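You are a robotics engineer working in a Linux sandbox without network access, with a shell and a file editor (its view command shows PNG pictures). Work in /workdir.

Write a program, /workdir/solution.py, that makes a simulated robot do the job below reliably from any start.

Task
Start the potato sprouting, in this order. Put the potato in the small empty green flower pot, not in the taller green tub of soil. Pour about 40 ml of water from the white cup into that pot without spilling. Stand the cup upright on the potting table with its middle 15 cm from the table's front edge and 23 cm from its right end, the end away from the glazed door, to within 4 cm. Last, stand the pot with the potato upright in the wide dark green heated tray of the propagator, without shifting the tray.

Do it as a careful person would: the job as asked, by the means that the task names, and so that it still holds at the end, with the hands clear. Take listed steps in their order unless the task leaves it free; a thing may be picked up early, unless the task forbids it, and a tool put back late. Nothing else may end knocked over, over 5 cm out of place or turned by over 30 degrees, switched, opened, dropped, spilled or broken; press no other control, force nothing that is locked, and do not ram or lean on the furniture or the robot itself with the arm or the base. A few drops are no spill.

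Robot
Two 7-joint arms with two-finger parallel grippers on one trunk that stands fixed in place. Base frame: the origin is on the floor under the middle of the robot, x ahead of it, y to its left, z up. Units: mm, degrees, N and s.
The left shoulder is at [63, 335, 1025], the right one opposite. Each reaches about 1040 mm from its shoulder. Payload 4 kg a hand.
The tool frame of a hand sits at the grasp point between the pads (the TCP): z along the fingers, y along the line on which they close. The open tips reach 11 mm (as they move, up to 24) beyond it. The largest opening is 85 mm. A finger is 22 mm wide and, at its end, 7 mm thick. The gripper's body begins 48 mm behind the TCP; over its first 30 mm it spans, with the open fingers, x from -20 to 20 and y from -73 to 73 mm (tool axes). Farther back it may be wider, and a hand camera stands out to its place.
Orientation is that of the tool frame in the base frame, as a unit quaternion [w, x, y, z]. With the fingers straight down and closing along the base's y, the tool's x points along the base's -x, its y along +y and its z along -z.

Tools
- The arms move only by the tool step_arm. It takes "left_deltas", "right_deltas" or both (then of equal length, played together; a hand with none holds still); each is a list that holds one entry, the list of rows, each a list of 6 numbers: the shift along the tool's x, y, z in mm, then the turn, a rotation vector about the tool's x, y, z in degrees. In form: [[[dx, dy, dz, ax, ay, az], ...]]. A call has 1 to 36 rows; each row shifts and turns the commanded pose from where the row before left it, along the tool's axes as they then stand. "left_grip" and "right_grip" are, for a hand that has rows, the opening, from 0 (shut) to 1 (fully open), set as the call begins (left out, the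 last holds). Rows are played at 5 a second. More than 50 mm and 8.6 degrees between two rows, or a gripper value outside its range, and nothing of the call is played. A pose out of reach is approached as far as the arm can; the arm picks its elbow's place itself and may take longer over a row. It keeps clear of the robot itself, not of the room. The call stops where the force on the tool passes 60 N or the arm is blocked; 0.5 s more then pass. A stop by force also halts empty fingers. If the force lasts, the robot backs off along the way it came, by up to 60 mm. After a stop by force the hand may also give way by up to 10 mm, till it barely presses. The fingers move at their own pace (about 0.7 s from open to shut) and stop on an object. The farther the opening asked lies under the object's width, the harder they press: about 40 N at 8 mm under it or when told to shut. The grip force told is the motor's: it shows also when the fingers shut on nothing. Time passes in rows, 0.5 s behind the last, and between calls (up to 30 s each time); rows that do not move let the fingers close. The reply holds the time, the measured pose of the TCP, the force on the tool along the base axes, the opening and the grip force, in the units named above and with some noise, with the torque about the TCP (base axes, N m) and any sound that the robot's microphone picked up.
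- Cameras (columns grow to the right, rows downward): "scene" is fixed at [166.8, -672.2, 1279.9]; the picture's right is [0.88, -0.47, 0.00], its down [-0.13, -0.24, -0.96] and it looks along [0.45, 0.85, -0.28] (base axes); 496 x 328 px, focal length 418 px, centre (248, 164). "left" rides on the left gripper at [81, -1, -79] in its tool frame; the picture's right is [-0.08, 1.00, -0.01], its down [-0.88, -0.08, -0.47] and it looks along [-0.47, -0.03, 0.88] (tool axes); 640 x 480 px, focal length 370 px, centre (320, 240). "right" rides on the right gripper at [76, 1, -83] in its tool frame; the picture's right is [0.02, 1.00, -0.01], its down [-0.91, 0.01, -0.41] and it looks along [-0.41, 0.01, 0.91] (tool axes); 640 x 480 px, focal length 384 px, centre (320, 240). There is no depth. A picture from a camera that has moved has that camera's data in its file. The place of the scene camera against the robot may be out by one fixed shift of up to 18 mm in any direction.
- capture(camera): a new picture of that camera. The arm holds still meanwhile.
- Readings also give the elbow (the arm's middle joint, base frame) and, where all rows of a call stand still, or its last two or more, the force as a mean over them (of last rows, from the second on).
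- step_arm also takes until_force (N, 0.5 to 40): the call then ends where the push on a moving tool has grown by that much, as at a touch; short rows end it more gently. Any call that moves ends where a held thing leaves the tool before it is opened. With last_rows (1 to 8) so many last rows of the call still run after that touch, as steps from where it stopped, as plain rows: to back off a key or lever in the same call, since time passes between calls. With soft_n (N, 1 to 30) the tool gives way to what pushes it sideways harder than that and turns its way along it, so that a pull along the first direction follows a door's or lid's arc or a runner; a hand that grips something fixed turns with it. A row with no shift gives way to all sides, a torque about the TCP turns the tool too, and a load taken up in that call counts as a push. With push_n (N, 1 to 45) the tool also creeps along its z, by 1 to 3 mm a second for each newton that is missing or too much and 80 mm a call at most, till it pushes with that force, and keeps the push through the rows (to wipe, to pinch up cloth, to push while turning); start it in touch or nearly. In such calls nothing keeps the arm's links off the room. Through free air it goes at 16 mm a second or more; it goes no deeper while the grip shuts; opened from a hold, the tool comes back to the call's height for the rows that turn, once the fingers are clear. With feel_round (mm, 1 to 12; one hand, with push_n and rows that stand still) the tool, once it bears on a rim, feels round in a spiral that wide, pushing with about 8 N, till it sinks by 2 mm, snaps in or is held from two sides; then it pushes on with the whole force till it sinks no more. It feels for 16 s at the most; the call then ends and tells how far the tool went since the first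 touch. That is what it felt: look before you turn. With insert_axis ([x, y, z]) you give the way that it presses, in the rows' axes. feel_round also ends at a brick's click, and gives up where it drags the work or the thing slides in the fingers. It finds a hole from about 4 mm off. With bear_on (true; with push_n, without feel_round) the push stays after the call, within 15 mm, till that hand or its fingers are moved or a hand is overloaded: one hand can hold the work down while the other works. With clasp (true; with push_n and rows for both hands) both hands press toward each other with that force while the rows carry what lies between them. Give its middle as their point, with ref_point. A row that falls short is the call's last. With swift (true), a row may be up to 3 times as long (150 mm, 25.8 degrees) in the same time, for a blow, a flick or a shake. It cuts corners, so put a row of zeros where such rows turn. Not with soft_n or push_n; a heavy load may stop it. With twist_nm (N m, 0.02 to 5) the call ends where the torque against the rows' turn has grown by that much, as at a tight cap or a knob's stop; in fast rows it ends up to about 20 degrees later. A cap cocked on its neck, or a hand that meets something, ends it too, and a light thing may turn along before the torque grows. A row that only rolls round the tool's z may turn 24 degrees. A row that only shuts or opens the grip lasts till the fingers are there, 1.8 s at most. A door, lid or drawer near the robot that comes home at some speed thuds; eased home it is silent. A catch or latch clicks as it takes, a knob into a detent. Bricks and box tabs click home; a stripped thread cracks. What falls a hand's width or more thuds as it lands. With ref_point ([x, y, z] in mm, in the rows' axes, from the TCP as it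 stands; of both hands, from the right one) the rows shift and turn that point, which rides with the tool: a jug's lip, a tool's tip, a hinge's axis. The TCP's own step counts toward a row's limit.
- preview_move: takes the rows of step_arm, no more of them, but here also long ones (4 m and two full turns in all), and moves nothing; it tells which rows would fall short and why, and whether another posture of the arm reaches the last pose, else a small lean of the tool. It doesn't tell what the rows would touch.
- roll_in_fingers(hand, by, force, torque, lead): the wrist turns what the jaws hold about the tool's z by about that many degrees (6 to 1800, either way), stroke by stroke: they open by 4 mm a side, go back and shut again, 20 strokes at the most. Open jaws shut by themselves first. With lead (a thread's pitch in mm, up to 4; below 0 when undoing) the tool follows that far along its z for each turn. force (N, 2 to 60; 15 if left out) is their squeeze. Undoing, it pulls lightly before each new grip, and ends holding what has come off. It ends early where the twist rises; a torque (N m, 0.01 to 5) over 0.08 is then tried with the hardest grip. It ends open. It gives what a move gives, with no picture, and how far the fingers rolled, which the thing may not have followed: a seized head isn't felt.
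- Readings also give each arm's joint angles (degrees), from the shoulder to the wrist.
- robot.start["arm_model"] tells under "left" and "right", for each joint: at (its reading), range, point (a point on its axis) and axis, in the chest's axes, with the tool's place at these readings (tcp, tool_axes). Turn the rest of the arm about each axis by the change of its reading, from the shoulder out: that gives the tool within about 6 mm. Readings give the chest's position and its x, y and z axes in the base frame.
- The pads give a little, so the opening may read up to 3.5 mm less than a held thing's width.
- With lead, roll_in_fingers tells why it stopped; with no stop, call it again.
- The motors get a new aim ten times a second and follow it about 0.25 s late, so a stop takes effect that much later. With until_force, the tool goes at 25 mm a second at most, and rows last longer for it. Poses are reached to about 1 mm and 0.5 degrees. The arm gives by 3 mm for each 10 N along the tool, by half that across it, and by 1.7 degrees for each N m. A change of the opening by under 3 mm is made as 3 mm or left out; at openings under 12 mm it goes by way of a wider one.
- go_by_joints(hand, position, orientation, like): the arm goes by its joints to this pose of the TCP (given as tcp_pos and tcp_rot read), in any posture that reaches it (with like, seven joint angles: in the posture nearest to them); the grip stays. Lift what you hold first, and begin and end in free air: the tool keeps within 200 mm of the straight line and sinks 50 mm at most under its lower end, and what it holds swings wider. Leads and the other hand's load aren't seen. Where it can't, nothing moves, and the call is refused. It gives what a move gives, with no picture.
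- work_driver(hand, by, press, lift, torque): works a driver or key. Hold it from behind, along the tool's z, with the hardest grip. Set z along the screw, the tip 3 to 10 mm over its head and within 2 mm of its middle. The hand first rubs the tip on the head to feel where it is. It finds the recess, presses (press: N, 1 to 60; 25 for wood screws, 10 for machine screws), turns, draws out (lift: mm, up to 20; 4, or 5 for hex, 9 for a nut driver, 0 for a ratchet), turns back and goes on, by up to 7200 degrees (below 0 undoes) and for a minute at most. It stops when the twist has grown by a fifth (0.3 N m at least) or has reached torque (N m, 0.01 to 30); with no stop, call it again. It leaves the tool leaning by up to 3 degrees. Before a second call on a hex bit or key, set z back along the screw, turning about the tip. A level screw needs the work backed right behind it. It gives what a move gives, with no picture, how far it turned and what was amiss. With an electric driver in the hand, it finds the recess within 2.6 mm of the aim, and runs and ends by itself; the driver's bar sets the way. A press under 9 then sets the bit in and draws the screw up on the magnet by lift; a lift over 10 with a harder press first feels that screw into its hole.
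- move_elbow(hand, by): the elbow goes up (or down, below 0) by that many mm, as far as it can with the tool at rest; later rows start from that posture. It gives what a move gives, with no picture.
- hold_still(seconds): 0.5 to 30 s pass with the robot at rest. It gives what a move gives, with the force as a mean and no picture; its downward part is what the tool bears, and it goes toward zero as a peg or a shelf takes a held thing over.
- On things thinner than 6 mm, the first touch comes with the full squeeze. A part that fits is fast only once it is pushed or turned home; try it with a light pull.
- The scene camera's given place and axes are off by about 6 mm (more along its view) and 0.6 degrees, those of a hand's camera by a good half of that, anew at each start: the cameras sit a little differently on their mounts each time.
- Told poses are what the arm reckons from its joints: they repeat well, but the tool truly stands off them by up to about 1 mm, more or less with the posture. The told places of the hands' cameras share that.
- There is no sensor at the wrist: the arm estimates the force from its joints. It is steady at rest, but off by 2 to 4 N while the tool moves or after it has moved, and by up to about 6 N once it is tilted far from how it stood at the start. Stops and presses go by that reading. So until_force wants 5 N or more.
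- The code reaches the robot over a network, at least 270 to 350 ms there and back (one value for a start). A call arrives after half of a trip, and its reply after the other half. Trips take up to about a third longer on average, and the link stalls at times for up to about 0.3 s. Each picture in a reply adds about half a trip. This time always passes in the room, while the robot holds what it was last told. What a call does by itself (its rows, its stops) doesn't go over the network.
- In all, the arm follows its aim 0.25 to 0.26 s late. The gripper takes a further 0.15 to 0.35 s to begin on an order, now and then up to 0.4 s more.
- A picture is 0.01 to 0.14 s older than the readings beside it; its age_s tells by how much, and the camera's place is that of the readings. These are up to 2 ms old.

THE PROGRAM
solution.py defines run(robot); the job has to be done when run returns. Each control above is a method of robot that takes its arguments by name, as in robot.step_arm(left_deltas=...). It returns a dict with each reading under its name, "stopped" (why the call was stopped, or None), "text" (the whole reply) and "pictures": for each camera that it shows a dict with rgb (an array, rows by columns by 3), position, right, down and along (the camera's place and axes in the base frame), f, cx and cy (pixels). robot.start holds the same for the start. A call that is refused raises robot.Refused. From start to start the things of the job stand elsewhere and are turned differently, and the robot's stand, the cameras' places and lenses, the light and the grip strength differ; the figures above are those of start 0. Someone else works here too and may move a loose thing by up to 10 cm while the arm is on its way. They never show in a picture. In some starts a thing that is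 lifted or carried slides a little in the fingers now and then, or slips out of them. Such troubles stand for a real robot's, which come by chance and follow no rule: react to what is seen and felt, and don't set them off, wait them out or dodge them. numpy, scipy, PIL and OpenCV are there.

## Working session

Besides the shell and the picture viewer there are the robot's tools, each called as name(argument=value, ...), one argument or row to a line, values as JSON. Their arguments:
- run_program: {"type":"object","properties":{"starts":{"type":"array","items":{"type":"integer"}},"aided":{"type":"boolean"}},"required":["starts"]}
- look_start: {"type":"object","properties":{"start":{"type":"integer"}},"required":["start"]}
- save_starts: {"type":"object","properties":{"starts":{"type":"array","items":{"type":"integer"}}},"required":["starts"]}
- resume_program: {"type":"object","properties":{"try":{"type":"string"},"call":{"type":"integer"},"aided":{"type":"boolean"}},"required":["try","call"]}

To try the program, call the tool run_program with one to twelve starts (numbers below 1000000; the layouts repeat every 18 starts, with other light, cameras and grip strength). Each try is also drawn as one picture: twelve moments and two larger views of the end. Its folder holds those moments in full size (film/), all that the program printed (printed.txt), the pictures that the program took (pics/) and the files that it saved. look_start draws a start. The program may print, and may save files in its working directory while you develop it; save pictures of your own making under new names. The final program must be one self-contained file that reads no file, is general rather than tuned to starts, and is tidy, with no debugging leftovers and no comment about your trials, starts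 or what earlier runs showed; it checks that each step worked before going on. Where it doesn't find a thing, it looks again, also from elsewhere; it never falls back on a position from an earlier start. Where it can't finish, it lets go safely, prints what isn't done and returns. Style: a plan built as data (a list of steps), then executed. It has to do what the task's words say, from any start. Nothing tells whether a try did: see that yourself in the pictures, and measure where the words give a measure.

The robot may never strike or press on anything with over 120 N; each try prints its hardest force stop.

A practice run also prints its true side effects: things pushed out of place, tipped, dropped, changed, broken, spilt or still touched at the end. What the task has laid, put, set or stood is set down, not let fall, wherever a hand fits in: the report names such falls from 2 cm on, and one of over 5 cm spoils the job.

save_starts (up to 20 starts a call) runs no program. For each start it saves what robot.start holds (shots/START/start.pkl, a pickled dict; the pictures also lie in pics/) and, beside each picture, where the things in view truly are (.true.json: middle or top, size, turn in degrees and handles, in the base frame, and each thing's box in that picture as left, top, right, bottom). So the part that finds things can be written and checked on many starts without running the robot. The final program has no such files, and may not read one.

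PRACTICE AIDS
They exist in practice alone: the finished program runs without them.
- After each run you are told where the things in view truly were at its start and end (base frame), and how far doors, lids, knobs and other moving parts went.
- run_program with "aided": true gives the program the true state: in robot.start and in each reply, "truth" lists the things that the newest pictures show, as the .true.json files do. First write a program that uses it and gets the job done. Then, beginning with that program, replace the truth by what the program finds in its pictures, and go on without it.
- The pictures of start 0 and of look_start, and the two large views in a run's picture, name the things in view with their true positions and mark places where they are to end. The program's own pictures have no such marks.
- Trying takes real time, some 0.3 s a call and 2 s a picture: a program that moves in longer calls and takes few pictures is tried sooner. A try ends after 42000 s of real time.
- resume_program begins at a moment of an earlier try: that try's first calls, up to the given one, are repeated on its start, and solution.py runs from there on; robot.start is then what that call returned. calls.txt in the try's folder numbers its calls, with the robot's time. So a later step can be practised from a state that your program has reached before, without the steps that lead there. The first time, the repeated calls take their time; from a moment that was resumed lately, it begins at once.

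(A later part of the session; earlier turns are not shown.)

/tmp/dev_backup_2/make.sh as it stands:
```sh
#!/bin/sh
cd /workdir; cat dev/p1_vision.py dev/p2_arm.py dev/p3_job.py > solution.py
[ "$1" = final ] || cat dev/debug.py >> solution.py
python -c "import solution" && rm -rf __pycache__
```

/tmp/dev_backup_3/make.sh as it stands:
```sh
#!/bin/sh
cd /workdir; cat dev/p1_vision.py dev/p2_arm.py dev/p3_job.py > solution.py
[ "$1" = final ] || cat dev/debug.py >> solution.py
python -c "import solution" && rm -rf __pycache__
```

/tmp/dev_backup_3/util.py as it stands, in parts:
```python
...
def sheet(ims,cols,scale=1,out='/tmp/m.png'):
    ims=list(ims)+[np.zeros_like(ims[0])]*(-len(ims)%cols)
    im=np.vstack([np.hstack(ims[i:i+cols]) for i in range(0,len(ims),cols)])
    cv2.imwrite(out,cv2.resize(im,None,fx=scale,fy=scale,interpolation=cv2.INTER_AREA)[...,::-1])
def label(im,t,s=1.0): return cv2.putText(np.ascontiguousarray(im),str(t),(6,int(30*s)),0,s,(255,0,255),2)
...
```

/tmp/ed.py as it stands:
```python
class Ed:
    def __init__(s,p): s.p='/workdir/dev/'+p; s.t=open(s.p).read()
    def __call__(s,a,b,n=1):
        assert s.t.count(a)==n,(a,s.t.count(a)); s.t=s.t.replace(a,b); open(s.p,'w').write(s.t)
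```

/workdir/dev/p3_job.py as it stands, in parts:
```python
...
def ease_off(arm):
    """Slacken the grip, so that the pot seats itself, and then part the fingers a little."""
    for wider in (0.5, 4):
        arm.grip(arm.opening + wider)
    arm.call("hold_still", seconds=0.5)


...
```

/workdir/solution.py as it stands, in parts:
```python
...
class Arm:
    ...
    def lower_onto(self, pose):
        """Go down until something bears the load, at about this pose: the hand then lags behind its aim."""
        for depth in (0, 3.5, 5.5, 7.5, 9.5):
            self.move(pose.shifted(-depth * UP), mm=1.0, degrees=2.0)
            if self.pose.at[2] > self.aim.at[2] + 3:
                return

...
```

resume_program(
  try="051_start1001",
  call=36,
  aided=true,
)

```text
start 1001: the program ran to its end; ended at 122 s after 40 calls; force stops 0; side effects: none; picture: runs/053_start1001/film.png
truly, at the start (base frame, mm): potato middle [417.0, 239.0, 913.0], turned 162.0 degrees; nursery pot middle [480.0, 70.0, 926.0], turned 89.0 degrees; degreaser cup middle [496.0, -104.0, 925.0], turned -157.0 degrees; potting table top top [470.0, 36.0, 890.0], turned -92.0 degrees; propagator tray top [710.0, 26.0, 894.0], turned -92.0 degrees; grow light switch middle [661.0, -102.0, 1232.0], turned to -14.0 degrees (shut -14.0, open 14.0); propagator heat dial middle [592.0, 131.0, 916.0], turned to 0.0 degrees (shut 0.0, open 180.0); clay pot middle [508.0, 422.0, 944.0], turned -64.0 degrees; heated propagator middle [720.0, 25.0, 1067.0], turned -92.0 degrees
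truly, at the end (base frame, mm): potato middle [476.0, 76.0, 923.0], turned 117.0 degrees; nursery pot middle [478.0, 78.0, 926.0], turned 78.0 degrees; degreaser cup middle [496.0, -104.0, 925.0], turned -157.0 degrees; propagator tray top [710.0, 26.0, 894.0], turned -92.0 degrees; propagator heat dial middle [592.0, 131.0, 916.0], turned to 0.0 degrees (shut 0.0, open 180.0); heated propagator middle [720.0, 25.0, 1067.0], turned -92.0 degrees; grow light switch middle [661.0, -102.0, 1232.0], turned to -14.0 degrees (shut -14.0, open 14.0); clay pot middle [508.0, 422.0, 944.0], turned -64.0 degrees; garden rag middle [694.0, -349.0, 891.0], its own corners [[606.0, -304.0, 891.0], [606.0, -305.0, 893.0], [783.0, -316.0, 893.0], [784.0, -314.0, 891.0]], 57% lying open; chervil drawer middle [780.0, -675.0, 1235.0], slid to 0.0 (shut 0.0, open 115.0); cress drawer middle [780.0, -675.0, 1163.0], slid to 0.0 (shut 0.0, open 115.0); poppy drawer middle [780.0, -675.0, 1307.0], slid to 0.0 (shut 0.0, open 115.0); heated propagator plug middle [866.0, -281.0, 1070.0], turned -92.0 degrees; leek drawer middle [780.0, -675.0, 1379.0], slid to 0.0 (shut 0.0, open 115.0); tub of potting soil middle [758.0, 400.0, 950.0], turned -67.0 degrees
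truly, parts that move: grow light switch turns from -14 (shut) to 14 (open) degrees: -14 at the start, -14 to -14 on the way, -14 at the end; propagator heat dial turns from 0 (shut) to 180 (open) degrees: 0 at the start, 0 to 0 on the way, 0 at the end; chervil drawer slides from 0 (shut) to 115 (open) mm: 0 at the start, 0 to 0 on the way, 0 at the end; cress drawer slides from 0 (shut) to 115 (open) mm: 0 at the start, 0 to 0 on the way, 0 at the end; poppy drawer slides from 0 (shut) to 115 (open) mm: 0 at the start, 0 to 0 on the way, 0 at the end; leek drawer slides from 0 (shut) to 115 (open) mm: 0 at the start, 0 to 0 on the way, 0 at the end; key safe door turns from 0 (shut) to 110 (open) degrees: 0 at the start, 0 to 0 on the way, 0 at the end; third code wheel turns from 0 (shut) to 240 (open) degrees: 0 at the start, 0 to 0 on the way, 0 at the end
Done: find the table's front right corner
Done: measure the table's height
Done: find the things on the table
grip 74 74.4 0.1
grip 44.0 45.6 3.5
grip 40.5 45.6 14.3
grip 50.6 50.8 0.1
grip 42.8 43.2 0.6
Done: put the potato in the pot
```

```bash
cd /workdir; cat > /tmp/e6.py <<'E'
import sys; sys.path.insert(0,'/tmp')
from ed import Ed
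rep=Ed('p3_job.py')
rep('''    """Slacken the grip, so that the pot seats itself, and then part the fingers a little."""
''','''    """Press lightly down and slacken the grip, so that the pot seats itself; then part the fingers a little."""
    arm.lower_onto(arm.aim)
''')
E
python /tmp/e6.py; sh dev/make.sh final; awk 'length>120' solution.py; python -m pyflakes solution.py 2>&1 | head; sed -n '/^def draw_back/,/^def cup_place/p' solution.py; md5sum solution.py
```

```text
python3.13: No module named pyflakes
def draw_back(bench, arm):
    """Open an empty hand and take it away from the things on the table."""
    if not arm.load:
        arm.grip(FULLY_OPEN)
        if arm.aim.at[2] < bench.height + 130:
            arm.move(backed(arm.aim, STAND_OFF + 10))


def load_stands(bench, arm, foot):
    """Whether the load rests upright, with the hand not pressing on it."""
    arm.call("hold_still", seconds=0.5)
    pressing = arm.reading("mean force")[2] > 12
    bench.look(arm)
    return not pressing and arm.carried().pose.tilt < 7 and abs(arm.carried().at[2] - foot[2]) < 7


def touch_down(bench, arm, foot):
    """Lower the load from just above a point until it stands there; the fingers stay shut."""
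    heading = hand_angles(arm.aim)[0]
    bench.look(arm)
    for _ in range(3):
        pose = upright_at(arm, foot, heading)
        arm.move(pose.shifted(10 * UP), mm=5)
        arm.lower_onto(pose)
        if load_stands(bench, arm, foot):
            break
    bench.things[arm.load.kind], arm.load = replace(arm.load, pose=Pose(foot)), None


def is_still(arm, pot):
    """Whether nothing stirs in the pot for some seconds."""
    views = [arm.view()]
    for _ in range(2):
        arm.call("hold_still", seconds=1.5)
        views.append(arm.view())
        if stirring(*views[-2:], pot) > 0.016:
            return False
    return True


def calms_down(arm, pot):
    return any(is_still(arm, pot) for _ in range(5))


def ease_off(arm):
    """Press lightly down and slacken the grip, so that the pot seats itself; then part the fingers a little."""
    arm.lower_onto(arm.aim)
    for wider in (0.5, 4):
        arm.grip(arm.opening + wider)
    arm.call("hold_still", seconds=0.5)


def let_go(bench, arm):
    """Leave the pot to stand alone once its water is still: sloshing walks so light a pot off its place.

    Water that goes on sloshing comes to rest while the pot is held just clear of what it stood on.
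    """
    for _ in range(4 if arm.squeezing else 0):
        pot = bench.things[POT]
        if not arm.load:
            if calms_down(arm, pot):
                ease_off(arm)
                if is_still(arm, pot):
                    break
                arm.squeeze(HOLDS[POT].width * pot.size)
            arm.hold(pot)
            arm.move(arm.aim.shifted(10 * UP), mm=2)
        calms_down(arm, arm.carried())
        touch_down(bench, arm, pot.at)
    draw_back(bench, arm)


def above_place(bench, arm, foot):
    """The best pose from which to stand the load at a point and draw the hand back."""
    options = []
    for heading in range(-90, 91, 15):
        pose = upright_at(arm, foot, heading)
        way = [pose.shifted(20 * UP), pose, backed(pose, STAND_OFF + 10)]
        room = bench.clearance(arm, way[:2], FULLY_OPEN)
        options.append((max(map(arm.strain, way)) + (arm.bearing(pose)[1] / 90) ** 2 + crowding(room), way))
    return bench.easiest(arm, options)[0]


def set_down(bench, arm, foot):
    """Carry the load to above a point, lower it until it stands, and let go."""
    release = let_go if arm.load.kind is POT else draw_back
    if np.linalg.norm(arm.carried().at - foot) > 25:
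        bench.travel(arm, above_place(bench, arm, foot))
    touch_down(bench, arm, foot)
    release(bench, arm)


def cup_place(bench):
839febbbf0b1bb5310f19dc26d3ab5e8  solution.py
```

run_program(
  starts=[1021,1022,1023,1024,1025,1026,1027,1028,1029,1030,1031,1032],
)

```text
start 1021: the program ran to its end; ended at 267 s after 151 calls; force stops 0; side effects: none; picture: runs/054_start1021/film.png
truly, at the start (base frame, mm): potato middle [553.0, 304.0, 915.0], turned -16.0 degrees; nursery pot middle [521.0, 78.0, 927.0], turned 105.0 degrees; degreaser cup middle [523.0, -78.0, 927.0], turned -90.0 degrees; potting table top top [523.0, 42.0, 892.0], turned -90.0 degrees; propagator tray top [763.0, 42.0, 895.0], turned -90.0 degrees; clay pot middle [561.0, 429.0, 945.0], turned -148.0 degrees; propagator heat dial middle [641.0, 142.0, 917.0], turned to 0.0 degrees (shut 0.0, open 180.0); grow light switch middle [720.0, -88.0, 1234.0], turned to -14.0 degrees (shut -14.0, open 14.0); heated propagator middle [773.0, 42.0, 1069.0], turned -90.0 degrees
truly, at the end (base frame, mm): nursery pot middle [763.0, 41.0, 931.0], turned 92.0 degrees; degreaser cup middle [581.0, -226.0, 927.0], turned -120.0 degrees; potting table top top [523.0, 42.0, 892.0], turned -90.0 degrees; propagator tray top [763.0, 42.0, 895.0], turned -90.0 degrees; clay pot middle [561.0, 429.0, 945.0], turned -148.0 degrees; key safe door middle [853.0, 419.0, 1294.0], turned to 0.0 degrees (shut 0.0, open 110.0); tub of potting soil middle [775.0, 429.0, 952.0], turned -57.0 degrees; grow light switch middle [720.0, -88.0, 1234.0], turned to -14.0 degrees (shut -14.0, open 14.0); propagator heat dial middle [641.0, 142.0, 917.0], turned to 0.0 degrees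 (shut 0.0, open 180.0); garden rag middle [762.0, -334.0, 893.0], its own corners [[673.0, -292.0, 892.0], [673.0, -293.0, 894.0], [851.0, -297.0, 894.0], [852.0, -295.0, 892.0]], 57% lying open
truly, parts that move: propagator heat dial turns from 0 (shut) to 180 (open) degrees: 0 at the start, 0 to 0 on the way, 0 at the end; grow light switch turns from -14 (shut) to 14 (open) degrees: -14 at the start, -14 to -14 on the way, -14 at the end; key safe door turns from 0 (shut) to 110 (open) degrees: 0 at the start, 0 to 0 on the way, 0 at the end
Done: find the table's front right corner
Done: measure the table's height
Done: find the things on the table
Done: put the potato in the pot
Done: bring the cup to the pot
Done: steady the pot
Poured: 36 ml, by the level in the cup.
Done: pour the water into the pot
Done: let go of the pot
Done: stand the cup at its place
Done: stand the pot in the tray
Done: see that the cup is still at its place

start 1022: the program ran to its end; ended at 292 s after 175 calls; force stops 0; side effects: none; picture: runs/054_start1022/film.png
truly, at the start (base frame, mm): potato middle [452.0, 319.0, 918.0], turned 164.0 degrees; nursery pot middle [510.0, 91.0, 930.0], turned -86.0 degrees; degreaser cup middle [519.0, -58.0, 929.0], turned -86.0 degrees; potting table top top [511.0, 62.0, 894.0], turned -86.0 degrees; propagator tray top [751.0, 77.0, 898.0], turned -86.0 degrees; grow light switch middle [716.0, -56.0, 1236.0], turned to -14.0 degrees (shut -14.0, open 14.0); clay pot middle [508.0, 442.0, 948.0], turned -53.0 degrees; propagator heat dial middle [623.0, 169.0, 920.0], turned to 0.0 degrees (shut 0.0, open 180.0)
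truly, at the end (base frame, mm): nursery pot middle [751.0, 76.0, 934.0], turned -103.0 degrees; degreaser cup middle [591.0, -203.0, 929.0], turned -116.0 degrees; potting table top top [511.0, 62.0, 894.0], turned -86.0 degrees; propagator tray top [751.0, 77.0, 898.0], turned -86.0 degrees; clay pot middle [508.0, 442.0, 948.0], turned -53.0 degrees; key safe door middle [816.0, 459.0, 1297.0], turned to 0.0 degrees (shut 0.0, open 110.0); tub of potting soil middle [742.0, 450.0, 954.0], turned -126.0 degrees; third code wheel middle [810.0, 409.0, 1424.0], turned to 0.0 degrees (shut 0.0, open 240.0); propagator heat dial middle [623.0, 169.0, 920.0], turned to 0.0 degrees (shut 0.0, open 180.0); grow light switch middle [716.0, -56.0, 1236.0], turned to -14.0 degrees (shut -14.0, open 14.0)
truly, parts that move: grow light switch turns from -14 (shut) to 14 (open) degrees: -14 at the start, -14 to -14 on the way, -14 at the end; propagator heat dial turns from 0 (shut) to 180 (open) degrees: 0 at the start, 0 to 0 on the way, 0 at the end; key safe door turns from 0 (shut) to 110 (open) degrees: 0 at the start, 0 to 0 on the way, 0 at the end; third code wheel turns from 0 (shut) to 240 (open) degrees: 0 at the start, 0 to 0 on the way, 0 at the end
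Done: find the table's front right corner
Done: measure the table's height
Done: find the things on the table
Done: put the potato in the pot
Done: bring the cup to the pot
Done: steady the pot
Poured: 37 ml, by the level in the cup.
Done: pour the water into the pot
Done: let go of the pot
Done: stand the cup at its place
Done: stand the pot in the tray
Done: see that the cup is still at its place

start 1023: the program ran to its end; ended at 309 s after 172 calls; force stops 0; side effects: none; picture: runs/054_start1023/film.png
truly, at the start (base frame, mm): potato middle [510.0, 255.0, 926.0], turned 11.0 degrees; nursery pot middle [463.0, 93.0, 938.0], turned 133.0 degrees; degreaser cup middle [496.0, -62.0, 937.0], turned 90.0 degrees; potting table top top [480.0, 51.0, 902.0], turned -88.0 degrees; propagator tray top [720.0, 58.0, 906.0], turned -88.0 degrees; grow light switch middle [680.0, -73.0, 1244.0], turned to -14.0 degrees (shut -14.0, open 14.0); propagator heat dial middle [595.0, 154.0, 928.0], turned to 0.0 degrees (shut 0.0, open 180.0); clay pot middle [513.0, 428.0, 956.0], turned -120.0 degrees; heated propagator middle [730.0, 58.0, 1080.0], turned -88.0 degrees
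truly, at the end (base frame, mm): nursery pot middle [718.0, 58.0, 942.0], turned 115.0 degrees; degreaser cup middle [546.0, -220.0, 937.0], turned 60.0 degrees; potting table top top [480.0, 51.0, 902.0], turned -88.0 degrees; propagator tray top [720.0, 58.0, 906.0], turned -88.0 degrees; clay pot middle [513.0, 428.0, 956.0], turned -120.0 degrees; tub of potting soil middle [719.0, 435.0, 962.0], turned -128.0 degrees; grow light switch middle [680.0, -73.0, 1244.0], turned to -14.0 degrees (shut -14.0, open 14.0); propagator heat dial middle [595.0, 154.0, 928.0], turned to 0.0 degrees (shut 0.0, open 180.0); garden rag middle [731.0, -317.0, 904.0], its own corners [[640.0, -278.0, 903.0], [640.0, -279.0, 905.0], [818.0, -277.0, 905.0], [819.0, -276.0, 903.0]], 57% lying open; chervil drawer middle [840.0, -636.0, 1247.0], slid to 0.0 (shut 0.0, open 115.0); cress drawer middle [840.0, -636.0, 1175.0], slid to 0.0 (shut 0.0, open 115.0); poppy drawer middle [840.0, -636.0, 1319.0], slid to 0.0 (shut 0.0, open 115.0)
truly, parts that move: grow light switch turns from -14 (shut) to 14 (open) degrees: -14 at the start, -14 to -14 on the way, -14 at the end; propagator heat dial turns from 0 (shut) to 180 (open) degrees: 0 at the start, 0 to 0 on the way, 0 at the end; chervil drawer slides from 0 (shut) to 115 (open) mm: 0 at the start, 0 to 0 on the way, 0 at the end; cress drawer slides from 0 (shut) to 115 (open) mm: 0 at the start, 0 to 0 on the way, 0 at the end; poppy drawer slides from 0 (shut) to 115 (open) mm: 0 at the start, 0 to 0 on the way, 0 at the end
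Done: find the table's front right corner
Done: measure the table's height
Done: find the things on the table
Setback: the potato slipped out of the fingers.
Done: put the potato in the pot
Done: bring the cup to the pot
Done: steady the pot
Poured: 41 ml, by the level in the cup.
Done: pour the water into the pot
Done: let go of the pot
Done: stand the cup at its place
Done: stand the pot in the tray
Done: see that the cup is still at its place

start 1024: the program ran to its end; ended at 250 s after 143 calls; force stops 0; side effects: none; picture: runs/054_start1024/film.png
truly, at the start (base frame, mm): potato middle [541.0, 257.0, 931.0], turned -31.0 degrees; nursery pot middle [482.0, 25.0, 943.0], turned -146.0 degrees; degreaser cup middle [469.0, -114.0, 942.0], turned -94.0 degrees; potting table top top [477.0, 5.0, 907.0], turned -94.0 degrees; propagator tray top [716.0, -9.0, 911.0], turned -94.0 degrees; grow light switch middle [665.0, -136.0, 1249.0], turned to -14.0 degrees (shut -14.0, open 14.0); propagator heat dial middle [600.0, 98.0, 933.0], turned to 0.0 degrees (shut 0.0, open 180.0); clay pot middle [530.0, 397.0, 961.0], turned -87.0 degrees; heated propagator middle [726.0, -10.0, 1085.0], turned -94.0 degrees
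truly, at the end (base frame, mm): nursery pot middle [713.0, -12.0, 947.0], turned 174.0 degrees; degreaser cup middle [520.0, -266.0, 942.0], turned -123.0 degrees; potting table top top [477.0, 5.0, 907.0], turned -94.0 degrees; propagator tray top [716.0, -9.0, 911.0], turned -94.0 degrees; clay pot middle [530.0, 397.0, 961.0], turned -87.0 degrees; grow light switch middle [665.0, -136.0, 1249.0], turned to -14.0 degrees (shut -14.0, open 14.0); tub of potting soil middle [745.0, 370.0, 967.0], turned -96.0 degrees; garden rag middle [693.0, -384.0, 909.0], its own corners [[606.0, -337.0, 908.0], [606.0, -338.0, 910.0], [783.0, -352.0, 910.0], [784.0, -351.0, 908.0]], 57% lying open; heated propagator plug middle [867.0, -319.0, 1087.0], turned -94.0 degrees; chervil drawer middle [772.0, -712.0, 1252.0], slid to 0.0 (shut 0.0, open 115.0); cress drawer middle [772.0, -712.0, 1180.0], slid to 0.0 (shut 0.0, open 115.0); poppy drawer middle [772.0, -712.0, 1324.0], slid to 0.0 (shut 0.0, open 115.0); propagator heat dial middle [600.0, 98.0, 933.0], turned to 0.0 degrees (shut 0.0, open 180.0)
truly, parts that move: grow light switch turns from -14 (shut) to 14 (open) degrees: -14 at the start, -14 to -14 on the way, -14 at the end; propagator heat dial turns from 0 (shut) to 180 (open) degrees: 0 at the start, 0 to 0 on the way, 0 at the end; cress drawer slides from 0 (shut) to 115 (open) mm: 0 at the start, 0 to 0 on the way, 0 at the end; chervil drawer slides from 0 (shut) to 115 (open) mm: 0 at the start, 0 to 0 on the way, 0 at the end; poppy drawer slides from 0 (shut) to 115 (open) mm: 0 at the start, 0 to 0 on the way, 0 at the end
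Done: find the table's front right corner
Done: measure the table's height
Done: find the things on the table
Done: put the potato in the pot
Done: bring the cup to the pot
Done: steady the pot
Poured: 41 ml, by the level in the cup.
Done: pour the water into the pot
Done: let go of the pot
Done: stand the cup at its place
Done: stand the pot in the tray
Done: see that the cup is still at its place

start 1025: the program ran to its end; ended at 295 s after 175 calls; force stops 0; side effects: none; picture: runs/054_start1025/film.png
truly, at the start (base frame, mm): potato middle [502.0, 297.0, 928.0], turned 46.0 degrees; nursery pot middle [494.0, 63.0, 940.0], turned 102.0 degrees; degreaser cup middle [526.0, -88.0, 939.0], turned 66.0 degrees; potting table top top [492.0, 50.0, 904.0], turned -89.0 degrees; propagator tray top [732.0, 55.0, 908.0], turned -89.0 degrees; grow light switch middle [691.0, -76.0, 1246.0], turned to -14.0 degrees (shut -14.0, open 14.0); propagator heat dial middle [608.0, 153.0, 930.0], turned to 0.0 degrees (shut 0.0, open 180.0); clay pot middle [519.0, 428.0, 958.0], turned -142.0 degrees; heated propagator middle [742.0, 55.0, 1082.0], turned -89.0 degrees
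truly, at the end (base frame, mm): nursery pot middle [729.0, 56.0, 944.0], turned 84.0 degrees; degreaser cup middle [559.0, -218.0, 939.0], turned 36.0 degrees; potting table top top [492.0, 50.0, 904.0], turned -89.0 degrees; propagator tray top [732.0, 55.0, 908.0], turned -89.0 degrees; clay pot middle [519.0, 428.0, 958.0], turned -142.0 degrees; key safe door middle [813.0, 434.0, 1307.0], turned to 0.0 degrees (shut 0.0, open 110.0); tub of potting soil middle [743.0, 425.0, 964.0], turned -121.0 degrees; grow light switch middle [691.0, -76.0, 1246.0], turned to -14.0 degrees (shut -14.0, open 14.0); propagator heat dial middle [608.0, 153.0, 930.0], turned to 0.0 degrees (shut 0.0, open 180.0); garden rag middle [740.0, -320.0, 906.0], its own corners [[649.0, -281.0, 905.0], [650.0, -282.0, 907.0], [827.0, -281.0, 907.0], [828.0, -279.0, 905.0]], 57% lying open
truly, parts that move: grow light switch turns from -14 (shut) to 14 (open) degrees: -14 at the start, -14 to -14 on the way, -14 at the end; propagator heat dial turns from 0 (shut) to 180 (open) degrees: 0 at the start, 0 to 0 on the way, 0 at the end; key safe door turns from 0 (shut) to 110 (open) degrees: 0 at the start, 0 to 0 on the way, 0 at the end
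Done: find the table's front right corner
Done: measure the table's height
Done: find the things on the table
Done: put the potato in the pot
Done: bring the cup to the pot
Done: steady the pot
Poured: 38 ml, by the level in the cup.
Done: pour the water into the pot
Done: let go of the pot
Done: stand the cup at its place
Done: stand the pot in the tray
Done: see that the cup is still at its place

start 1026: the program ran to its end; ended at 269 s after 150 calls; force stops 0; side effects: none; picture: runs/054_start1026/film.png
truly, at the start (base frame, mm): potato middle [539.0, 281.0, 926.0], turned -36.0 degrees; nursery pot middle [499.0, 46.0, 938.0], turned 30.0 degrees; degreaser cup middle [511.0, -105.0, 938.0], turned 27.0 degrees; potting table top top [512.0, 32.0, 902.0], turned -89.0 degrees; propagator tray top [752.0, 35.0, 906.0], turned -89.0 degrees; grow light switch middle [710.0, -95.0, 1245.0], turned to -14.0 degrees (shut -14.0, open 14.0); propagator heat dial middle [629.0, 134.0, 928.0], turned to 0.0 degrees (shut 0.0, open 180.0); clay pot middle [539.0, 417.0, 956.0], turned -77.0 degrees
truly, at the end (base frame, mm): nursery pot middle [751.0, 35.0, 942.0], turned 27.0 degrees; degreaser cup middle [573.0, -235.0, 938.0], turned -2.0 degrees; potting table top top [512.0, 32.0, 902.0], turned -89.0 degrees; propagator tray top [752.0, 35.0, 906.0], turned -89.0 degrees; clay pot middle [539.0, 417.0, 956.0], turned -77.0 degrees; grow light switch middle [710.0, -95.0, 1245.0], turned to -14.0 degrees (shut -14.0, open 14.0); garden rag middle [756.0, -340.0, 904.0], its own corners [[666.0, -300.0, 903.0], [667.0, -301.0, 905.0], [844.0, -302.0, 905.0], [845.0, -300.0, 903.0]], 57% lying open; propagator heat dial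 middle [629.0, 134.0, 928.0], turned to 0.0 degrees (shut 0.0, open 180.0)
truly, parts that move: grow light switch turns from -14 (shut) to 14 (open) degrees: -14 at the start, -14 to -14 on the way, -14 at the end; propagator heat dial turns from 0 (shut) to 180 (open) degrees: 0 at the start, 0 to 0 on the way, 0 at the end; key safe door turns from 0 (shut) to 110 (open) degrees: 0 at the start, 0 to 0 on the way, 0 at the end
Done: find the table's front right corner
Done: measure the table's height
Done: find the things on the table
Done: put the potato in the pot
Done: bring the cup to the pot
Done: steady the pot
Poured: 39 ml, by the level in the cup.
Done: pour the water into the pot
Done: let go of the pot
Done: stand the cup at its place
Done: stand the pot in the tray
Done: see that the cup is still at its place

start 1027: the program ran to its end; ended at 307 s after 188 calls; force stops 0; side effects: none; picture: runs/054_start1027/film.png
truly, at the start (base frame, mm): potato middle [514.0, 216.0, 924.0], turned 77.0 degrees; nursery pot middle [460.0, 93.0, 936.0], turned 21.0 degrees; degreaser cup middle [505.0, -65.0, 936.0], turned -55.0 degrees; potting table top top [474.0, 53.0, 900.0], turned -86.0 degrees; propagator tray top [713.0, 68.0, 904.0], turned -86.0 degrees; grow light switch middle [678.0, -65.0, 1243.0], turned to -14.0 degrees (shut -14.0, open 14.0); propagator heat dial middle [585.0, 160.0, 926.0], turned to 0.0 degrees (shut 0.0, open 180.0); clay pot middle [489.0, 442.0, 954.0], turned -75.0 degrees; heated propagator middle [723.0, 68.0, 1078.0], turned -86.0 degrees
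truly, at the end (base frame, mm): nursery pot middle [711.0, 67.0, 940.0], turned -12.0 degrees; degreaser cup middle [550.0, -214.0, 936.0], turned -86.0 degrees; potting table top top [474.0, 53.0, 900.0], turned -86.0 degrees; propagator tray top [713.0, 68.0, 904.0], turned -86.0 degrees; clay pot middle [489.0, 442.0, 954.0], turned -75.0 degrees; tub of potting soil middle [705.0, 446.0, 961.0], turned -60.0 degrees; propagator heat dial middle [585.0, 160.0, 926.0], turned to 0.0 degrees (shut 0.0, open 180.0); grow light switch middle [678.0, -65.0, 1243.0], turned to -14.0 degrees (shut -14.0, open 14.0); garden rag middle [737.0, -307.0, 902.0], its own corners [[644.0, -271.0, 901.0], [645.0, -272.0, 903.0], [822.0, -264.0, 903.0], [823.0, -262.0, 901.0]], 57% lying open; chervil drawer middle [856.0, -622.0, 1246.0], slid to 0.0 (shut 0.0, open 115.0); cress drawer middle [856.0, -622.0, 1174.0], slid to 0.0 (shut 0.0, open 115.0); heated propagator middle [723.0, 68.0, 1078.0], turned -86.0 degrees
truly, parts that move: grow light switch turns from -14 (shut) to 14 (open) degrees: -14 at the start, -14 to -14 on the way, -14 at the end; propagator heat dial turns from 0 (shut) to 180 (open) degrees: 0 at the start, 0 to 0 on the way, 0 at the end; chervil drawer slides from 0 (shut) to 115 (open) mm: 0 at the start, 0 to 0 on the way, 0 at the end; cress drawer slides from 0 (shut) to 115 (open) mm: 0 at the start, 0 to 0 on the way, 0 at the end
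Done: find the table's front right corner
Done: measure the table's height
Done: find the things on the table
Setback: the potato slipped out of the fingers.
Setback: the potato slipped out of the fingers.
Done: put the potato in the pot
Done: bring the cup to the pot
Done: steady the pot
Poured: 39 ml, by the level in the cup.
Done: pour the water into the pot
Done: let go of the pot
Done: stand the cup at its place
Done: stand the pot in the tray
Done: see that the cup is still at its place

start 1028: the program ran to its end; ended at 290 s after 169 calls; force stops 0; side effects: none; picture: runs/054_start1028/film.png
truly, at the start (base frame, mm): potato middle [487.0, 165.0, 917.0], turned -169.0 degrees; nursery pot middle [477.0, 78.0, 929.0], turned -88.0 degrees; degreaser cup middle [499.0, -80.0, 928.0], turned 32.0 degrees; potting table top top [478.0, 48.0, 893.0], turned -88.0 degrees; propagator tray top [718.0, 54.0, 897.0], turned -88.0 degrees; grow light switch middle [678.0, -77.0, 1235.0], turned to -14.0 degrees (shut -14.0, open 14.0); propagator heat dial middle [593.0, 151.0, 919.0], turned to 0.0 degrees (shut 0.0, open 180.0); clay pot middle [508.0, 436.0, 947.0], turned -47.0 degrees; heated propagator middle [728.0, 55.0, 1071.0], turned -88.0 degrees
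truly, at the end (base frame, mm): nursery pot middle [714.0, 52.0, 933.0], turned -83.0 degrees; degreaser cup middle [542.0, -220.0, 928.0], turned 2.0 degrees; potting table top top [478.0, 48.0, 893.0], turned -88.0 degrees; propagator tray top [718.0, 54.0, 897.0], turned -88.0 degrees; clay pot middle [508.0, 436.0, 947.0], turned -47.0 degrees; key safe door middle [797.0, 433.0, 1296.0], turned to 0.0 degrees (shut 0.0, open 110.0); tub of potting soil middle [719.0, 431.0, 953.0], turned -29.0 degrees; grow light switch middle [678.0, -77.0, 1235.0], turned to -14.0 degrees (shut -14.0, open 14.0); propagator heat dial middle [593.0, 151.0, 919.0], turned to 0.0 degrees (shut 0.0, open 180.0); garden rag middle [728.0, -321.0, 895.0], its own corners [[637.0, -282.0, 894.0], [637.0, -283.0, 896.0], [815.0, -282.0, 896.0], [816.0, -280.0, 894.0]], 57% lying open; chervil drawer middle [836.0, -640.0, 1238.0], slid to 0.0 (shut 0.0, open 115.0); poppy drawer middle [836.0, -640.0, 1310.0], slid to 0.0 (shut 0.0, open 115.0)
truly, parts that move: grow light switch turns from -14 (shut) to 14 (open) degrees: -14 at the start, -14 to -14 on the way, -14 at the end; propagator heat dial turns from 0 (shut) to 180 (open) degrees: 0 at the start, 0 to 0 on the way, 0 at the end; chervil drawer slides from 0 (shut) to 115 (open) mm: 0 at the start, 0 to 0 on the way, 0 at the end; poppy drawer slides from 0 (shut) to 115 (open) mm: 0 at the start, 0 to 0 on the way, 0 at the end; key safe door turns from 0 (shut) to 110 (open) degrees: 0 at the start, 0 to 0 on the way, 0 at the end
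Done: find the table's front right corner
Done: measure the table's height
Done: find the things on the table
Done: put the potato in the pot
Done: bring the cup to the pot
Done: steady the pot
Poured: 39 ml, by the level in the cup.
Done: pour the water into the pot
Done: let go of the pot
Done: stand the cup at its place
Done: stand the pot in the tray
Done: see that the cup is still at its place

start 1029: the program ran to its end; ended at 262 s after 153 calls; force stops 0; side effects: none; picture: runs/054_start1029/film.png
truly, at the start (base frame, mm): potato middle [594.0, 257.0, 923.0], turned 26.0 degrees; nursery pot middle [528.0, 70.0, 936.0], turned -92.0 degrees; degreaser cup middle [523.0, -89.0, 935.0], turned -160.0 degrees; potting table top top [527.0, 40.0, 900.0], turned -92.0 degrees; propagator tray top [767.0, 33.0, 904.0], turned -92.0 degrees; grow light switch middle [720.0, -96.0, 1242.0], turned to -14.0 degrees (shut -14.0, open 14.0); propagator heat dial middle [648.0, 136.0, 926.0], turned to 0.0 degrees (shut 0.0, open 180.0); clay pot middle [569.0, 412.0, 954.0], turned -117.0 degrees
truly, at the end (base frame, mm): potato middle [766.0, 36.0, 935.0], turned -63.0 degrees; nursery pot middle [768.0, 36.0, 940.0], turned -103.0 degrees; degreaser cup middle [574.0, -228.0, 935.0], turned 167.0 degrees; potting table top top [527.0, 40.0, 900.0], turned -92.0 degrees; propagator tray top [767.0, 33.0, 904.0], turned -92.0 degrees; clay pot middle [569.0, 412.0, 954.0], turned -117.0 degrees; grow light switch middle [720.0, -96.0, 1242.0], turned to -14.0 degrees (shut -14.0, open 14.0); key safe door middle [868.0, 406.0, 1303.0], turned to 0.0 degrees (shut 0.0, open 110.0); garden rag middle [755.0, -343.0, 901.0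], its own corners [[667.0, -299.0, 901.0], [667.0, -300.0, 902.0], [845.0, -308.0, 902.0], [846.0, -307.0, 901.0]], 57% lying open; tub of potting soil middle [811.0, 410.0, 960.0], turned -149.0 degrees; propagator heat dial middle [648.0, 136.0, 926.0], turned to 0.0 degrees (shut 0.0, open 180.0)
truly, parts that move: grow light switch turns from -14 (shut) to 14 (open) degrees: -14 at the start, -14 to -14 on the way, -14 at the end; propagator heat dial turns from 0 (shut) to 180 (open) degrees: 0 at the start, 0 to 0 on the way, 0 at the end; key safe door turns from 0 (shut) to 110 (open) degrees: 0 at the start, 0 to 0 on the way, 0 at the end
Done: find the table's front right corner
Done: measure the table's height
Done: find the things on the table
Done: put the potato in the pot
Done: bring the cup to the pot
Done: steady the pot
Poured: 44 ml, by the level in the cup.
Done: pour the water into the pot
Done: let go of the pot
Done: stand the cup at its place
Done: stand the pot in the tray
Done: see that the cup is still at its place

start 1030: the program ran to its end; ended at 346 s after 197 calls; force stops 0; side effects: none; picture: runs/054_start1030/film.png
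truly, at the start (base frame, mm): potato middle [514.0, 247.0, 928.0], turned -114.0 degrees; nursery pot middle [506.0, 30.0, 940.0], turned 141.0 degrees; degreaser cup middle [515.0, -138.0, 940.0], turned -93.0 degrees; potting table top top [521.0, -18.0, 904.0], turned -93.0 degrees; propagator tray top [761.0, -31.0, 908.0], turned -93.0 degrees; grow light switch middle [710.0, -159.0, 1247.0], turned to -14.0 degrees (shut -14.0, open 14.0); propagator heat dial middle [645.0, 75.0, 930.0], turned to 0.0 degrees (shut 0.0, open 180.0); clay pot middle [577.0, 353.0, 958.0], turned -125.0 degrees
truly, at the end (base frame, mm): nursery pot middle [755.0, -28.0, 944.0], turned 128.0 degrees; degreaser cup middle [561.0, -290.0, 940.0], turned -99.0 degrees; potting table top top [521.0, -18.0, 904.0], turned -93.0 degrees; propagator tray top [761.0, -31.0, 908.0], turned -93.0 degrees; clay pot middle [577.0, 353.0, 958.0], turned -125.0 degrees; grow light switch middle [710.0, -159.0, 1247.0], turned to -14.0 degrees (shut -14.0, open 14.0); garden rag middle [740.0, -406.0, 906.0], its own corners [[653.0, -360.0, 905.0], [653.0, -361.0, 907.0], [830.0, -374.0, 907.0], [831.0, -372.0, 905.0]], 57% lying open; tub of potting soil middle [798.0, 350.0, 964.0], turned -111.0 degrees
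truly, parts that move: grow light switch turns from -14 (shut) to 14 (open) degrees: -14 at the start, -14 to -14 on the way, -14 at the end; propagator heat dial turns from 0 (shut) to 180 (open) degrees: 0 at the start, 0 to 0 on the way, 0 at the end; key safe door turns from 0 (shut) to 110 (open) degrees: 0 at the start, 0 to 0 on the way, 0 at the end; first code wheel turns from 0 (shut) to 240 (open) degrees: 0 at the start, 0 to 0 on the way, 0 at the end; second code wheel turns from 0 (shut) to 240 (open) degrees: 0 at the start, 0 to 0 on the way, 0 at the end
Done: find the table's front right corner
Done: measure the table's height
Done: find the things on the table
Setback: the potato slipped out of the fingers.
Done: put the potato in the pot
Done: bring the cup to the pot
Done: steady the pot
Poured: 43 ml, by the level in the cup.
Done: pour the water into the pot
Done: let go of the pot
Done: stand the cup at its place
Done: stand the pot in the tray
Done: see that the cup is still at its place

start 1031: the program ran to its end; ended at 266 s after 161 calls; force stops 0; side effects: none; picture: runs/054_start1031/film.png
truly, at the start (base frame, mm): potato middle [432.0, 265.0, 927.0], turned 0.0 degrees; nursery pot middle [497.0, 87.0, 939.0], turned 154.0 degrees; degreaser cup middle [494.0, -44.0, 938.0], turned -88.0 degrees; potting table top top [489.0, 76.0, 903.0], turned -88.0 degrees; propagator tray top [729.0, 85.0, 907.0], turned -88.0 degrees; grow light switch middle [691.0, -47.0, 1245.0], turned to -14.0 degrees (shut -14.0, open 14.0); propagator heat dial middle [604.0, 180.0, 929.0], turned to 0.0 degrees (shut 0.0, open 180.0); clay pot middle [514.0, 446.0, 957.0], turned -146.0 degrees
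truly, at the end (base frame, mm): potato middle [729.0, 82.0, 938.0], turned -42.0 degrees; nursery pot middle [730.0, 82.0, 943.0], turned 143.0 degrees; degreaser cup middle [556.0, -190.0, 938.0], turned -132.0 degrees; potting table top top [489.0, 76.0, 903.0], turned -88.0 degrees; propagator tray top [729.0, 85.0, 907.0], turned -88.0 degrees; clay pot middle [514.0, 446.0, 957.0], turned -146.0 degrees; key safe door middle [804.0, 465.0, 1306.0], turned to 0.0 degrees (shut 0.0, open 110.0); tub of potting soil middle [730.0, 469.0, 963.0], turned -91.0 degrees; propagator heat dial middle [604.0, 180.0, 929.0], turned to 0.0 degrees (shut 0.0, open 180.0); garden rag middle [743.0, -290.0, 905.0], its own corners [[652.0, -253.0, 904.0], [653.0, -254.0, 906.0], [830.0, -250.0, 906.0], [831.0, -248.0, 904.0]], 57% lying open; heated propagator middle [739.0, 85.0, 1081.0], turned -88.0 degrees
truly, parts that move: grow light switch turns from -14 (shut) to 14 (open) degrees: -14 at the start, -14 to -14 on the way, -14 at the end; propagator heat dial turns from 0 (shut) to 180 (open) degrees: 0 at the start, 0 to 0 on the way, 0 at the end; key safe door turns from 0 (shut) to 110 (open) degrees: 0 at the start, 0 to 0 on the way, 0 at the end
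Done: find the table's front right corner
Done: measure the table's height
Done: find the things on the table
Setback: the potato is not in front of the fingers.
Done: put the potato in the pot
Done: bring the cup to the pot
Done: steady the pot
Poured: 40 ml, by the level in the cup.
Done: pour the water into the pot
Done: let go of the pot
Done: stand the cup at its place
Done: stand the pot in the tray
Done: see that the cup is still at its place

start 1032: the program ran to its end; ended at 250 s after 143 calls; force stops 0; side effects: none; picture: runs/054_start1032/film.png
truly, at the start (base frame, mm): potato middle [462.0, 211.0, 914.0], turned 121.0 degrees; nursery pot middle [495.0, 40.0, 926.0], turned -94.0 degrees; degreaser cup middle [475.0, -100.0, 926.0], turned -7.0 degrees; potting table top top [494.0, 10.0, 890.0], turned -94.0 degrees; propagator tray top [733.0, -5.0, 894.0], turned -94.0 degrees; grow light switch middle [682.0, -132.0, 1233.0], turned to -14.0 degrees (shut -14.0, open 14.0); propagator heat dial middle [618.0, 103.0, 916.0], turned to 0.0 degrees (shut 0.0, open 180.0); clay pot middle [538.0, 395.0, 944.0], turned -108.0 degrees; heated propagator middle [743.0, -5.0, 1068.0], turned -94.0 degrees
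truly, at the end (base frame, mm): nursery pot middle [728.0, -3.0, 930.0], turned -144.0 degrees; degreaser cup middle [538.0, -261.0, 926.0], turned -37.0 degrees; potting table top top [494.0, 10.0, 890.0], turned -94.0 degrees; propagator tray top [733.0, -5.0, 894.0], turned -94.0 degrees; clay pot middle [538.0, 395.0, 944.0], turned -108.0 degrees; garden rag middle [709.0, -379.0, 892.0], its own corners [[622.0, -333.0, 891.0], [623.0, -334.0, 893.0], [800.0, -348.0, 893.0], [801.0, -346.0, 891.0]], 57% lying open; tub of potting soil middle [770.0, 368.0, 950.0], turned -142.0 degrees; chervil drawer middle [789.0, -707.0, 1236.0], slid to 0.0 (shut 0.0, open 115.0); cress drawer middle [789.0, -707.0, 1164.0], slid to 0.0 (shut 0.0, open 115.0); heated propagator plug middle [883.0, -315.0, 1070.0], turned -94.0 degrees; poppy drawer middle [789.0, -707.0, 1308.0], slid to 0.0 (shut 0.0, open 115.0)
truly, parts that move: grow light switch turns from -14 (shut) to 14 (open) degrees: -14 at the start, -14 to -14 on the way, -14 at the end; propagator heat dial turns from 0 (shut) to 180 (open) degrees: 0 at the start, 0 to 0 on the way, 0 at the end; chervil drawer slides from 0 (shut) to 115 (open) mm: 0 at the start, 0 to 0 on the way, 0 at the end; cress drawer slides from 0 (shut) to 115 (open) mm: 0 at the start, 0 to 0 on the way, 0 at the end; poppy drawer slides from 0 (shut) to 115 (open) mm: 0 at the start, 0 to 0 on the way, 0 at the end
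Done: find the table's front right corner
Done: measure the table's height
Done: find the things on the table
Done: put the potato in the pot
Done: bring the cup to the pot
Done: steady the pot
Poured: 39 ml, by the level in the cup.
Done: pour the water into the pot
Done: let go of the pot
Done: stand the cup at its place
Done: stand the pot in the tray
Done: see that the cup is still at its place
```

```bash
cd /workdir; cp solution.py /tmp/solution_v2.py; python dev/endpics.py 054; cp /tmp/m.png /tmp/m1.png; python dev/wet.py -1 054; cp /tmp/m.png /tmp/m2.png; rm -rf __pycache__; cat dev/wet.py | head -20
```

```text
import sys; sys.path.insert(0,'/workdir/dev')
from util import *
ims=[]
for run in sorted(sum([glob.glob(f'/workdir/runs/{a}*') for a in sys.argv[2:]],[])):
    P=sorted(glob.glob(run+'/pics/*_right.json')); J=[json.load(open(p)) for p in P]
    key=[k for k in J[0] if 'pos' in k][0]; ax=[k for k in J[0] if 'along' in k or 'look' in k]
    level=[p for p,j in zip(P,J) if j[ax[0]][2]>-.72]
    if len(level)>4: ims.append(label(cv2.imread(level[int(sys.argv[1])][:-4]+'png')[...,::-1],run.split('/')[-1]))
sheet(ims,3 if len(ims)<10 else 4,.8 if len(ims)<10 else .6)
```

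View /tmp/m1.png

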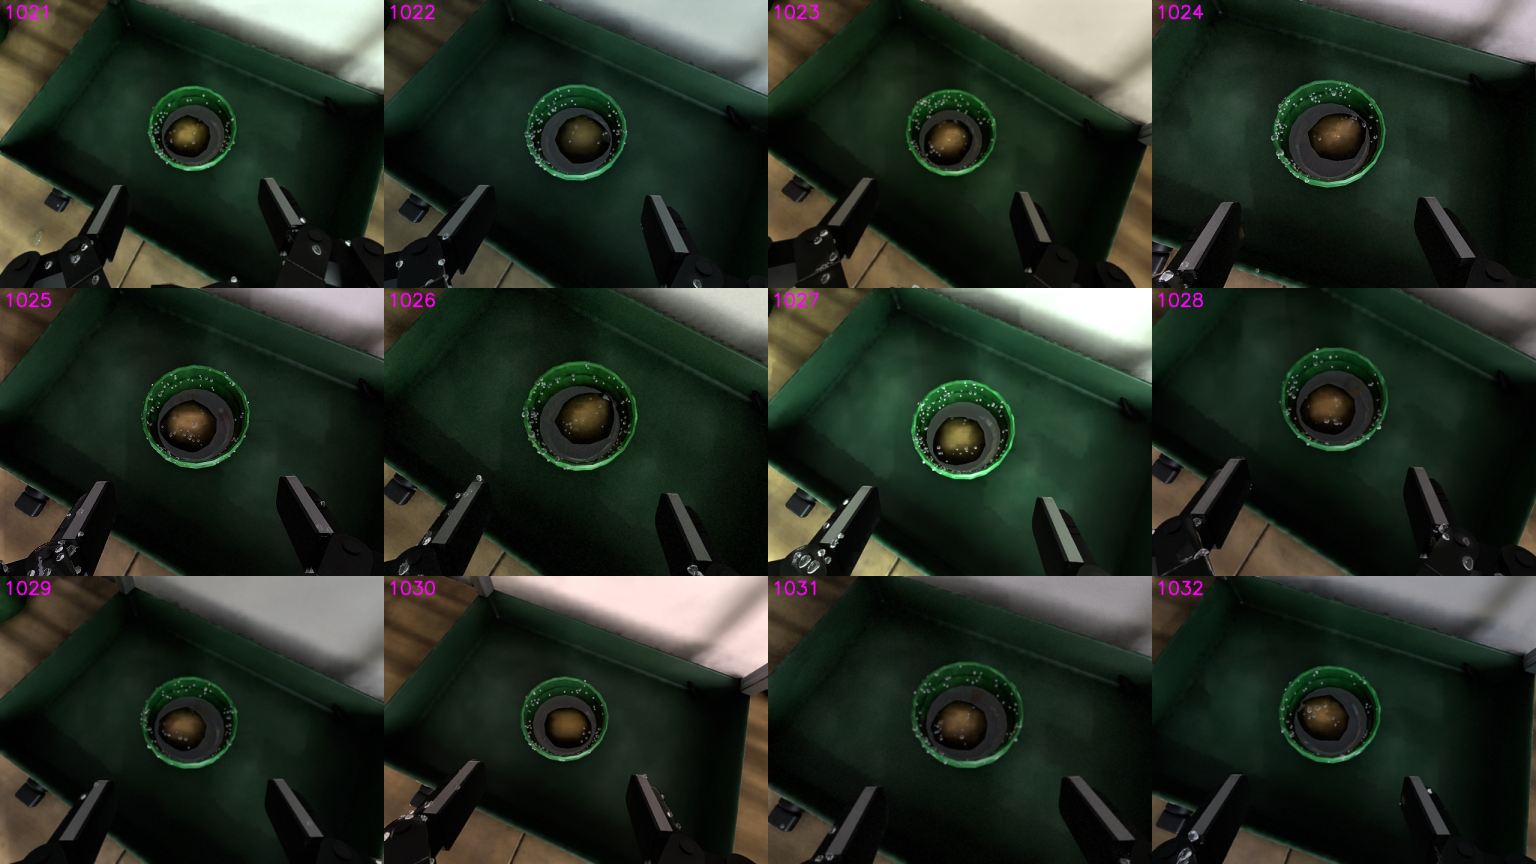

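View /tmp/m2.png

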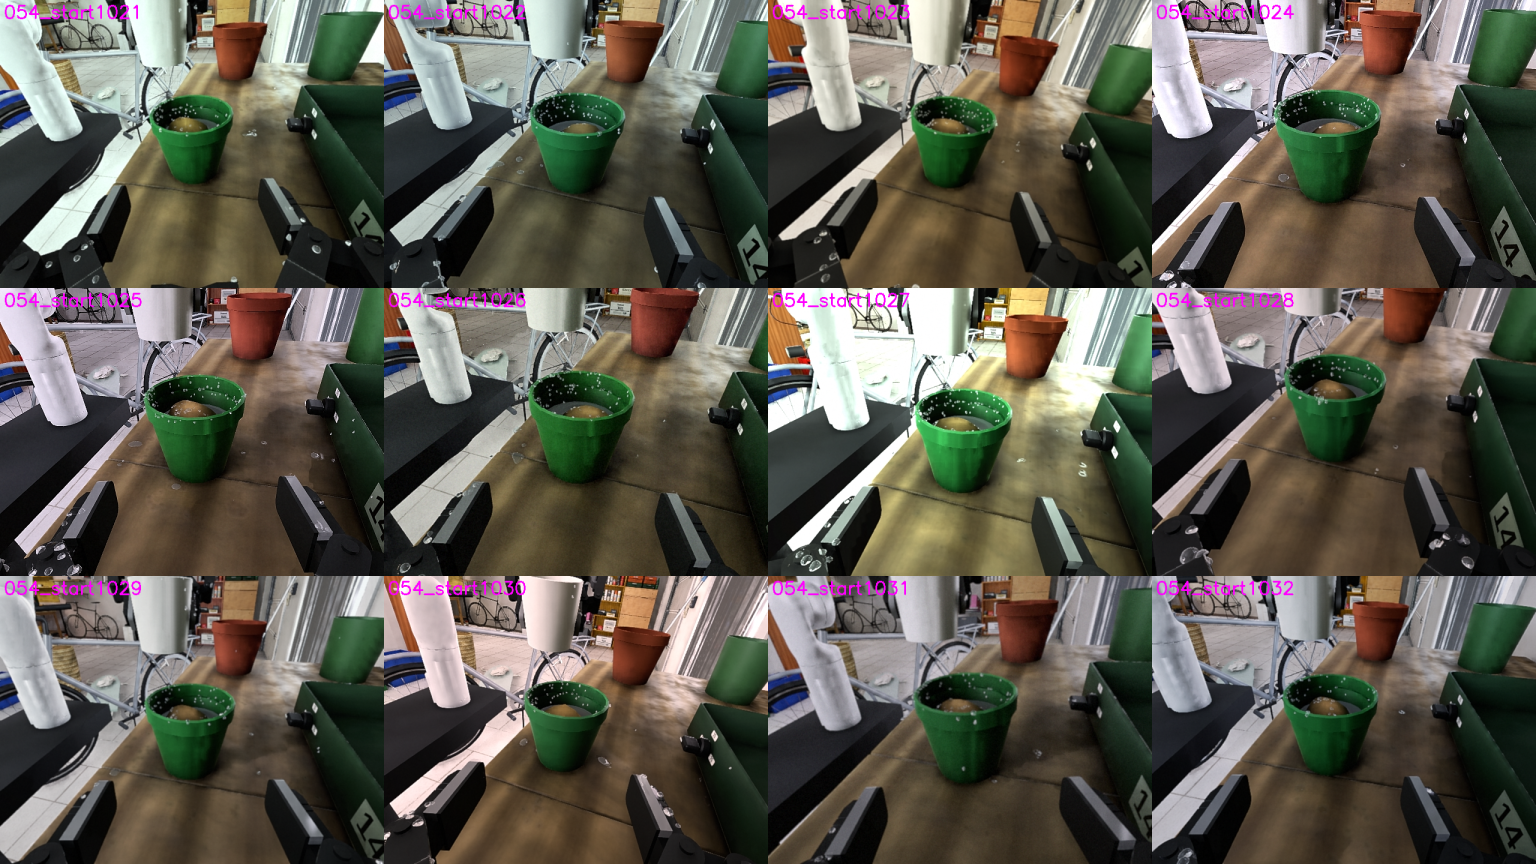

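```bash
cd /workdir; ls runs/054_start1027 runs/054_start1027/pics | head -70 | tr '\n' ' '; for s in 1023 1027 1030; do echo; echo $s; head -75 runs/054_start$s/calls.txt | awk '{printf "%s%s ",$1,substr($4,1,1)}'; done; python - <<'E'
import sys; sys.path.insert(0,'/workdir/dev')
from util import *
ims=[]
for s in (1023,1027,1030):
    P=sorted(glob.glob(f'/workdir/runs/054_start{s}/pics/*_left.png'))
    for p in P[9:(25 if s==1027 else 17)]: ims.append(label(cv2.imread(p)[...,::-1],f'{s} '+p.split('/')[-1][:3]))
sheet(ims,8,.3)
E
rm -rf __pycache__
```

```text
runs/054_start1027: calls.txt film film.png pics printed.txt solution.py  runs/054_start1027/pics: 000_left.json 000_left.png 000_right.json 000_right.png 000_scene.json 000_scene.png 003_right.json 003_right.png 006_left.json 006_left.png 008_left.json 008_left.png 010_left.json 010_left.png 013_left.json 013_left.png 015_left.json 015_left.png 018_left.json 018_left.png 024_left.json 024_left.png 026_left.json 026_left.png 028_left.json 028_left.png 031_left.json 031_left.png 037_left.json 037_left.png 038_left.json 038_left.png 043_left.json 043_left.png 046_left.json 046_left.png 048_left.json 048_left.png 050_left.json 050_left.png 057_left.json 057_left.png 058_left.json 058_left.png 063_left.json 063_left.png 066_left.json 066_left.png 068_left.json 068_left.png 072_left.json 072_left.png 074_left.json 074_left.png 079_left.json 079_left.png 082_left.json 082_left.png 089_left.json 089_left.png 090_left.json 
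1023
1s 2c 3s 4c 5s 6c 7s 8c 9s 10c 11s 12c 13s 14c 15s 16p 17s 18c 19s 20c 21s 22c 23s 24c 25s 26s 27s 28s 29c 30c 31s 32p 33s 34c 35s 36c 37s 38c 39s 40c 41s 42c 43p 44s 45c 46s 47s 48c 49s 50s 51s 52s 53c 54c 55s 56p 57s 58c 59s 60c 61s 62c 63s 64s 65c 66s 67c 68s 69c 70s 71p 72s 73c 74s 75c 
1027
1s 2c 3s 4c 5s 6c 7s 8c 9s 10c 11s 12c 13s 14c 15s 16p 17s 18c 19s 20c 21s 22c 23s 24c 25s 26s 27s 28s 29c 30c 31s 32p 33s 34c 35s 36c 37s 38c 39s 40c 41s 42s 43s 44s 45c 46c 47s 48p 49s 50c 51s 52c 53s 54c 55s 56s 57c 58s 59c 60p 61s 62c 63s 64s 65c 66s 67s 68s 69s 70c 71c 72s 73p 74s 75c 
1030
1s 2c 3s 4c 5s 6c 7s 8c 9s 10c 11s 12c 13s 14c 15s 16p 17s 18c 19p 20s 21c 22s 23c 24s 25c 26s 27c 28s 29c 30p 31s 32s 33s 34c 35c 36s 37p 38s 39c 40p 41s 42c 43s 44c 45s 46c 47s 48c 49s 50c 51p 52s 53c 54s 55s 56c 57s 58s 59s 60s 61c 62c 63s 64g 65s 66p 67s 68c 69s 70c 71s 72c 73s 74c 75s 
```

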